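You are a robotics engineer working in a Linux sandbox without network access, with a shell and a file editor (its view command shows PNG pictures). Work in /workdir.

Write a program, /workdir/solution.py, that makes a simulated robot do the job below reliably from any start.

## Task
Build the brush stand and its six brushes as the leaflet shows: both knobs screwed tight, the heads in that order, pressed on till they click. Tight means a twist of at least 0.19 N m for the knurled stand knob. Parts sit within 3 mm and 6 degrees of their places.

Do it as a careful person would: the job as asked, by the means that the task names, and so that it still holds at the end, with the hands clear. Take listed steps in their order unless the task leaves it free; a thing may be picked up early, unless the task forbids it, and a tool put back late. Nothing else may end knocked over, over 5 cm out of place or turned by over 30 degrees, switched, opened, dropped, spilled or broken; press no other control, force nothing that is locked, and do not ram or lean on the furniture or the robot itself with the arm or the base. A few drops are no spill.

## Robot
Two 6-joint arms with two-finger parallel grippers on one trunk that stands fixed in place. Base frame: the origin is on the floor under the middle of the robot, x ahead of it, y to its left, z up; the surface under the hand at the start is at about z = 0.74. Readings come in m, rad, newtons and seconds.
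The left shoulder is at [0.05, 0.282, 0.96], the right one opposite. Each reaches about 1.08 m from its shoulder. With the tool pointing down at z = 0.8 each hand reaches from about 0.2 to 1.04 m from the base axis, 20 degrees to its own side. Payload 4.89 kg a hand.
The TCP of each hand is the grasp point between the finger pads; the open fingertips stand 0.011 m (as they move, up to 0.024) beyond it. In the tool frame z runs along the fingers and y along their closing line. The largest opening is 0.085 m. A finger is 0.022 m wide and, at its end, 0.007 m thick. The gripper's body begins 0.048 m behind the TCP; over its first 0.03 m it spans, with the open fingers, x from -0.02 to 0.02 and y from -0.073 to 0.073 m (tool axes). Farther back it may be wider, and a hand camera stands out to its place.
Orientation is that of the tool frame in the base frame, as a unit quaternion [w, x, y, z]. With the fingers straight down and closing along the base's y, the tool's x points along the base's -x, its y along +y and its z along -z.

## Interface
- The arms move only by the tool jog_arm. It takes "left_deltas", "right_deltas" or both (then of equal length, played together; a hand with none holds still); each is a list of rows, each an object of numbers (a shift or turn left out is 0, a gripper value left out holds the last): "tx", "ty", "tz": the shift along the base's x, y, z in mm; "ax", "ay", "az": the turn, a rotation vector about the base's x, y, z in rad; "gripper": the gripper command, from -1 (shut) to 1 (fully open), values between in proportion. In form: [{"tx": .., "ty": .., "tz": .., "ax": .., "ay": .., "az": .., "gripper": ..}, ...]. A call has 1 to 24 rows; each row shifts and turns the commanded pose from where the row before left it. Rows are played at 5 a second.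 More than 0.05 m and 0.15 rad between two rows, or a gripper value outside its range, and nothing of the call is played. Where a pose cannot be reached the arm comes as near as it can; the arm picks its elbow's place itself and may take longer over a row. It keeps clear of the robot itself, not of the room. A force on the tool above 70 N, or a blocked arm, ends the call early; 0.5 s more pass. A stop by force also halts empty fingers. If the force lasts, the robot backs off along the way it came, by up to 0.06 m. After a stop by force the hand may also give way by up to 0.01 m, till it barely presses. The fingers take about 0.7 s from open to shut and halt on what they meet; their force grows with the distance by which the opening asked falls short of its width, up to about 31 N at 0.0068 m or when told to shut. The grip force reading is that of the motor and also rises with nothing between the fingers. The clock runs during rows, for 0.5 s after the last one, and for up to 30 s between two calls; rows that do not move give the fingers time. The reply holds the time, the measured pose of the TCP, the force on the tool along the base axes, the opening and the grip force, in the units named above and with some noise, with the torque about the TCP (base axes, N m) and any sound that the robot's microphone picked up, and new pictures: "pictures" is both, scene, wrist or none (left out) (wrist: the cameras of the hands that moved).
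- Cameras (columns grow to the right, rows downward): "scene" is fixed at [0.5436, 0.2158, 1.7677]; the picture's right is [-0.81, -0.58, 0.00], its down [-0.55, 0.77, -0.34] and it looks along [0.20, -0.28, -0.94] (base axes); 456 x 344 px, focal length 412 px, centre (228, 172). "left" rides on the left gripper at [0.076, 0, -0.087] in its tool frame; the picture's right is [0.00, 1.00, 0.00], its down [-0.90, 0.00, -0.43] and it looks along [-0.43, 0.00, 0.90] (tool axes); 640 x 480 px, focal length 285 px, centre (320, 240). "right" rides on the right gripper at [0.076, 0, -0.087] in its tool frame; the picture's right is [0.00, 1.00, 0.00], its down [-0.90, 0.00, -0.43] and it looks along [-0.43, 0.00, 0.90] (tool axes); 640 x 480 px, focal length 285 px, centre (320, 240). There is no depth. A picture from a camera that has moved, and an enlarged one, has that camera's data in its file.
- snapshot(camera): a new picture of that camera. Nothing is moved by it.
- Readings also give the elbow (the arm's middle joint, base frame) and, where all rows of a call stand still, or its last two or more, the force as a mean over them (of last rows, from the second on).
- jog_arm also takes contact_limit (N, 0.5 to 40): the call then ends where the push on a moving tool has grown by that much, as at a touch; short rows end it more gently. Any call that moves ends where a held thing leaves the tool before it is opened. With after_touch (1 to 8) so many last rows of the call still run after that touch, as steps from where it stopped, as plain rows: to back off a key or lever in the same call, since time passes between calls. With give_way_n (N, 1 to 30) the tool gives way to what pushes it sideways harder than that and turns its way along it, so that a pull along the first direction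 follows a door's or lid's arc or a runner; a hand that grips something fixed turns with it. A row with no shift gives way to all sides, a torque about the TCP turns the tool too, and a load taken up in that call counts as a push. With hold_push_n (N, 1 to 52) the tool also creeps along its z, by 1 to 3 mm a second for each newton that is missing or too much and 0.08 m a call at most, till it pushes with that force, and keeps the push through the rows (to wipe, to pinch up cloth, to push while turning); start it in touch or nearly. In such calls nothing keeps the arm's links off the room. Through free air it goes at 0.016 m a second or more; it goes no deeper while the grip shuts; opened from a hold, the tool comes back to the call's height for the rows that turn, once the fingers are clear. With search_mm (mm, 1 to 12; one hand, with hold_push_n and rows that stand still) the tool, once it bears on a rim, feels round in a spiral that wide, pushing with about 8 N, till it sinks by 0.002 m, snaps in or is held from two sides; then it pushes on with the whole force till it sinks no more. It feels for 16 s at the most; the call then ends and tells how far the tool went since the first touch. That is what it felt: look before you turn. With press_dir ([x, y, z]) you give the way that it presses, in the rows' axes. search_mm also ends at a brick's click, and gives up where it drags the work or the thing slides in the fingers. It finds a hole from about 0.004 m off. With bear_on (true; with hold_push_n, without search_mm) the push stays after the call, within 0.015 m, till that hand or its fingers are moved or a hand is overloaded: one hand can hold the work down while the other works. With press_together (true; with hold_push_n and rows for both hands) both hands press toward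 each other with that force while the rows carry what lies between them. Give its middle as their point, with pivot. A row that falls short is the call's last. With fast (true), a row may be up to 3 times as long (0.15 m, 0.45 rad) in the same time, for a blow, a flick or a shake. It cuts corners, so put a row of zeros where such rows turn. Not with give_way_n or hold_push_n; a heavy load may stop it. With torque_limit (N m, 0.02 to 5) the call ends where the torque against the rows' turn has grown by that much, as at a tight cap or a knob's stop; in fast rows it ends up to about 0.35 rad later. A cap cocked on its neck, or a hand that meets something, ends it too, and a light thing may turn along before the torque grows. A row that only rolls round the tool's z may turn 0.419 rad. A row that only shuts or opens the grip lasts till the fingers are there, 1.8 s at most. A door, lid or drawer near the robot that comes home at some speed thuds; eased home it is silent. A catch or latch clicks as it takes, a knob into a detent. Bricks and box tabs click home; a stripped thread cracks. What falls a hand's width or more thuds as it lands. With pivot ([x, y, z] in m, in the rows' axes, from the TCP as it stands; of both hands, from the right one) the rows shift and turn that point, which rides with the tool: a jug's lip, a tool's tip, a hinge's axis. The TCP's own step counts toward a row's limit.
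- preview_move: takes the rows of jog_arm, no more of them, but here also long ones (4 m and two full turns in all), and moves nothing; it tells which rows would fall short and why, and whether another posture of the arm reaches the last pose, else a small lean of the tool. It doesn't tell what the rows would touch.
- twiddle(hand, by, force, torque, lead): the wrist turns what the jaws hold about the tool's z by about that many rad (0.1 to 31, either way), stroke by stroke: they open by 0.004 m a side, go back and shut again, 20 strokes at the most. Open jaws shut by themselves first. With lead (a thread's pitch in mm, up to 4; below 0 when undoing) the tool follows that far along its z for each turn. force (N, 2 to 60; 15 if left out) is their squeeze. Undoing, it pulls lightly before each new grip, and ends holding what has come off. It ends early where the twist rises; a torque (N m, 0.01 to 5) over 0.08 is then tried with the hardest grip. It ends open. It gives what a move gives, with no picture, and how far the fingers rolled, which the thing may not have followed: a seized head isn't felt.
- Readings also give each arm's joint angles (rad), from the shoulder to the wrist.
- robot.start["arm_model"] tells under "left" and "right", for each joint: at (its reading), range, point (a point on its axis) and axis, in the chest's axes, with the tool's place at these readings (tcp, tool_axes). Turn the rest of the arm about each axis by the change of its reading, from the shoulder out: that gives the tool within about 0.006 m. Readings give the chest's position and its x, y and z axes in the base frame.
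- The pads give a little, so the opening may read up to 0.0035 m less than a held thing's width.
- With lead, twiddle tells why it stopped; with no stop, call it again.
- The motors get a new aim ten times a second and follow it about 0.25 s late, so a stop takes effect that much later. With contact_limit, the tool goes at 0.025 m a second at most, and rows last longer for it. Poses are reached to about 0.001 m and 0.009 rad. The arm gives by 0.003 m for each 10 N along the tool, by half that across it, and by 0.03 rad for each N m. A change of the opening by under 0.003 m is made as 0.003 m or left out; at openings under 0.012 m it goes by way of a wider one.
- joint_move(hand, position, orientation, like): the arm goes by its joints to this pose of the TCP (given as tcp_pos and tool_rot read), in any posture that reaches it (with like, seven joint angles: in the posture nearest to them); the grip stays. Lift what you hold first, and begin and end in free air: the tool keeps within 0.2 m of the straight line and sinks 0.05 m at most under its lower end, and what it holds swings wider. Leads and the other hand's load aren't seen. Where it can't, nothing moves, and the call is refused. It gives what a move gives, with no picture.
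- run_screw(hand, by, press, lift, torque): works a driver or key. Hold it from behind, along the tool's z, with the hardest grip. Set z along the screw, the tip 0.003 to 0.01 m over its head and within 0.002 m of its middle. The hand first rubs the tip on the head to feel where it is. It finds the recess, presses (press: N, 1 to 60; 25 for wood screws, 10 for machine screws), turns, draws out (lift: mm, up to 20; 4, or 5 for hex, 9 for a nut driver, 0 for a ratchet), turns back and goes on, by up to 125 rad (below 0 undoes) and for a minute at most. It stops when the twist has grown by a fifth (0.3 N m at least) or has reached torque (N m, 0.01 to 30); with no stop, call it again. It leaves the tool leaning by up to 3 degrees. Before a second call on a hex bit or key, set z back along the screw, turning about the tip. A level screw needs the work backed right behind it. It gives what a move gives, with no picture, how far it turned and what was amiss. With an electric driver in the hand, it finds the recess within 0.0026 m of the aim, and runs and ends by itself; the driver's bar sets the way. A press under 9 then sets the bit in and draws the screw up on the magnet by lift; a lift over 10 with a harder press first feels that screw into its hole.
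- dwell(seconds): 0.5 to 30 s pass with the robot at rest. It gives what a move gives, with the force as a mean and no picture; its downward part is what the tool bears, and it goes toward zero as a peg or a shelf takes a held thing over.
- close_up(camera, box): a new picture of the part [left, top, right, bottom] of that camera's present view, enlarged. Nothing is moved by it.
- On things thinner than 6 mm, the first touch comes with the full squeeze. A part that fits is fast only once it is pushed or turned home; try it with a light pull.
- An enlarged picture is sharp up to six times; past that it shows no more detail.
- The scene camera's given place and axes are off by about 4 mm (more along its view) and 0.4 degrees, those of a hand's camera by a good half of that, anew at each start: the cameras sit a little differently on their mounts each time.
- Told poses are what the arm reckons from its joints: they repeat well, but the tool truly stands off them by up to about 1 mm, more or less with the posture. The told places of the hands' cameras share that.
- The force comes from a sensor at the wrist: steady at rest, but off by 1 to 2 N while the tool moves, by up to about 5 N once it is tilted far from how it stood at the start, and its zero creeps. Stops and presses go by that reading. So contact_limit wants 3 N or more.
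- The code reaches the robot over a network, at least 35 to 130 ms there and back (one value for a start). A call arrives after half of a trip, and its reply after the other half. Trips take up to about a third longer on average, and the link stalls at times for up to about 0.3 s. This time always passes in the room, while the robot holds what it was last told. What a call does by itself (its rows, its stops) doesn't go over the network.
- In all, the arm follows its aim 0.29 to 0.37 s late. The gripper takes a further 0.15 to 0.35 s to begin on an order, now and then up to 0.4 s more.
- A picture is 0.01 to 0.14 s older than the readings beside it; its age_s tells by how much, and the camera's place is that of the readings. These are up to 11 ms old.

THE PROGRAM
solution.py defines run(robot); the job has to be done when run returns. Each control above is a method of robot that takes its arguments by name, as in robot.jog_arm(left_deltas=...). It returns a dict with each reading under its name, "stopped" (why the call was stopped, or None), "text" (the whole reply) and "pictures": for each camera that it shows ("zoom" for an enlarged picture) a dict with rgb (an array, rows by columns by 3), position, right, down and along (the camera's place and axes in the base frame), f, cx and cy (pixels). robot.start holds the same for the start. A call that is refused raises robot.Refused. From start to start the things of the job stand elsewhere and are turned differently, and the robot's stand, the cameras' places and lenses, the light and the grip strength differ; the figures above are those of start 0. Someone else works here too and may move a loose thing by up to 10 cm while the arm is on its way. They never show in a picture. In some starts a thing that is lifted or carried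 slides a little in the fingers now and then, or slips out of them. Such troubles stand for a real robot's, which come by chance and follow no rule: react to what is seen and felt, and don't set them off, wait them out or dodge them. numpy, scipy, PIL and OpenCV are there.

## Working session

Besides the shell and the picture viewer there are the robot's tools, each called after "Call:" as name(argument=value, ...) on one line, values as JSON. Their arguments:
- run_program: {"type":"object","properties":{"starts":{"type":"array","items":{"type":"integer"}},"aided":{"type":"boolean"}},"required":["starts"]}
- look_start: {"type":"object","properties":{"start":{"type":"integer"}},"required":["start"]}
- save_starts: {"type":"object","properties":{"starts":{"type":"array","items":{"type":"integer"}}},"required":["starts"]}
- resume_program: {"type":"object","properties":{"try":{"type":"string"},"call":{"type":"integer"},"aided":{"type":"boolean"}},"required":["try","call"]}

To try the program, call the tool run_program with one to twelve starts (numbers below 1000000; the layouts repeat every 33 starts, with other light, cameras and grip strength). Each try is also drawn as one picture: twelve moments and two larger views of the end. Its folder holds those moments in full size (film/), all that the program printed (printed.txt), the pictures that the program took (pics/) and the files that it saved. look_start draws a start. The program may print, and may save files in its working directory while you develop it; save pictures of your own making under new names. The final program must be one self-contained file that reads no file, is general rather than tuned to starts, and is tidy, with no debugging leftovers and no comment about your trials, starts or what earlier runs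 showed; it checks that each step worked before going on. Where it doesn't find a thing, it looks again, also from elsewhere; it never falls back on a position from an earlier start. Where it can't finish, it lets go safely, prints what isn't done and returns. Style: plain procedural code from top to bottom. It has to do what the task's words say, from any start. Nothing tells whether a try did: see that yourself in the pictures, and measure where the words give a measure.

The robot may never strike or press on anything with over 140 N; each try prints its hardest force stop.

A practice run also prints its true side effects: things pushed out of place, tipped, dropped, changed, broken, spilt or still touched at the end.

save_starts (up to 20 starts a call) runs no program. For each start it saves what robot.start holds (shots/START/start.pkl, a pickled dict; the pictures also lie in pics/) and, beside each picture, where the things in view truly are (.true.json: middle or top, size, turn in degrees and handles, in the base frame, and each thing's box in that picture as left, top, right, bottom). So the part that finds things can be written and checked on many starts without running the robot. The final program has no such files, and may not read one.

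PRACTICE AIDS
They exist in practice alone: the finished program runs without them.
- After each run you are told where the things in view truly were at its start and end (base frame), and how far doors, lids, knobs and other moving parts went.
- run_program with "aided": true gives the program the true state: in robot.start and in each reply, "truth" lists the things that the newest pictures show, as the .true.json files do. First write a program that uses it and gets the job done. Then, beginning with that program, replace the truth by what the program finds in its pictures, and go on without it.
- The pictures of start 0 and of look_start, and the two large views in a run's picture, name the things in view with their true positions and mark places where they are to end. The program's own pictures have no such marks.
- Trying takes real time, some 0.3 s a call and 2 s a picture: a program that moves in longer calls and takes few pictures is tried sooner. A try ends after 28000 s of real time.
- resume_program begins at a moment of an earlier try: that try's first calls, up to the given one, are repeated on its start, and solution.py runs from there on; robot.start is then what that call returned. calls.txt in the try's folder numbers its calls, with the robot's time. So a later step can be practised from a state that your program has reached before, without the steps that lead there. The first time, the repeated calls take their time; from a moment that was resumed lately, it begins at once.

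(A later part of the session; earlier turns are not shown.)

```bash
cd /workdir && cmp solution.py dev/solution_059.py && echo identical; python3 -m py_compile solution.py && echo compiles; wc -l solution.py
```

```text
identical
compiles
1796 solution.py
```

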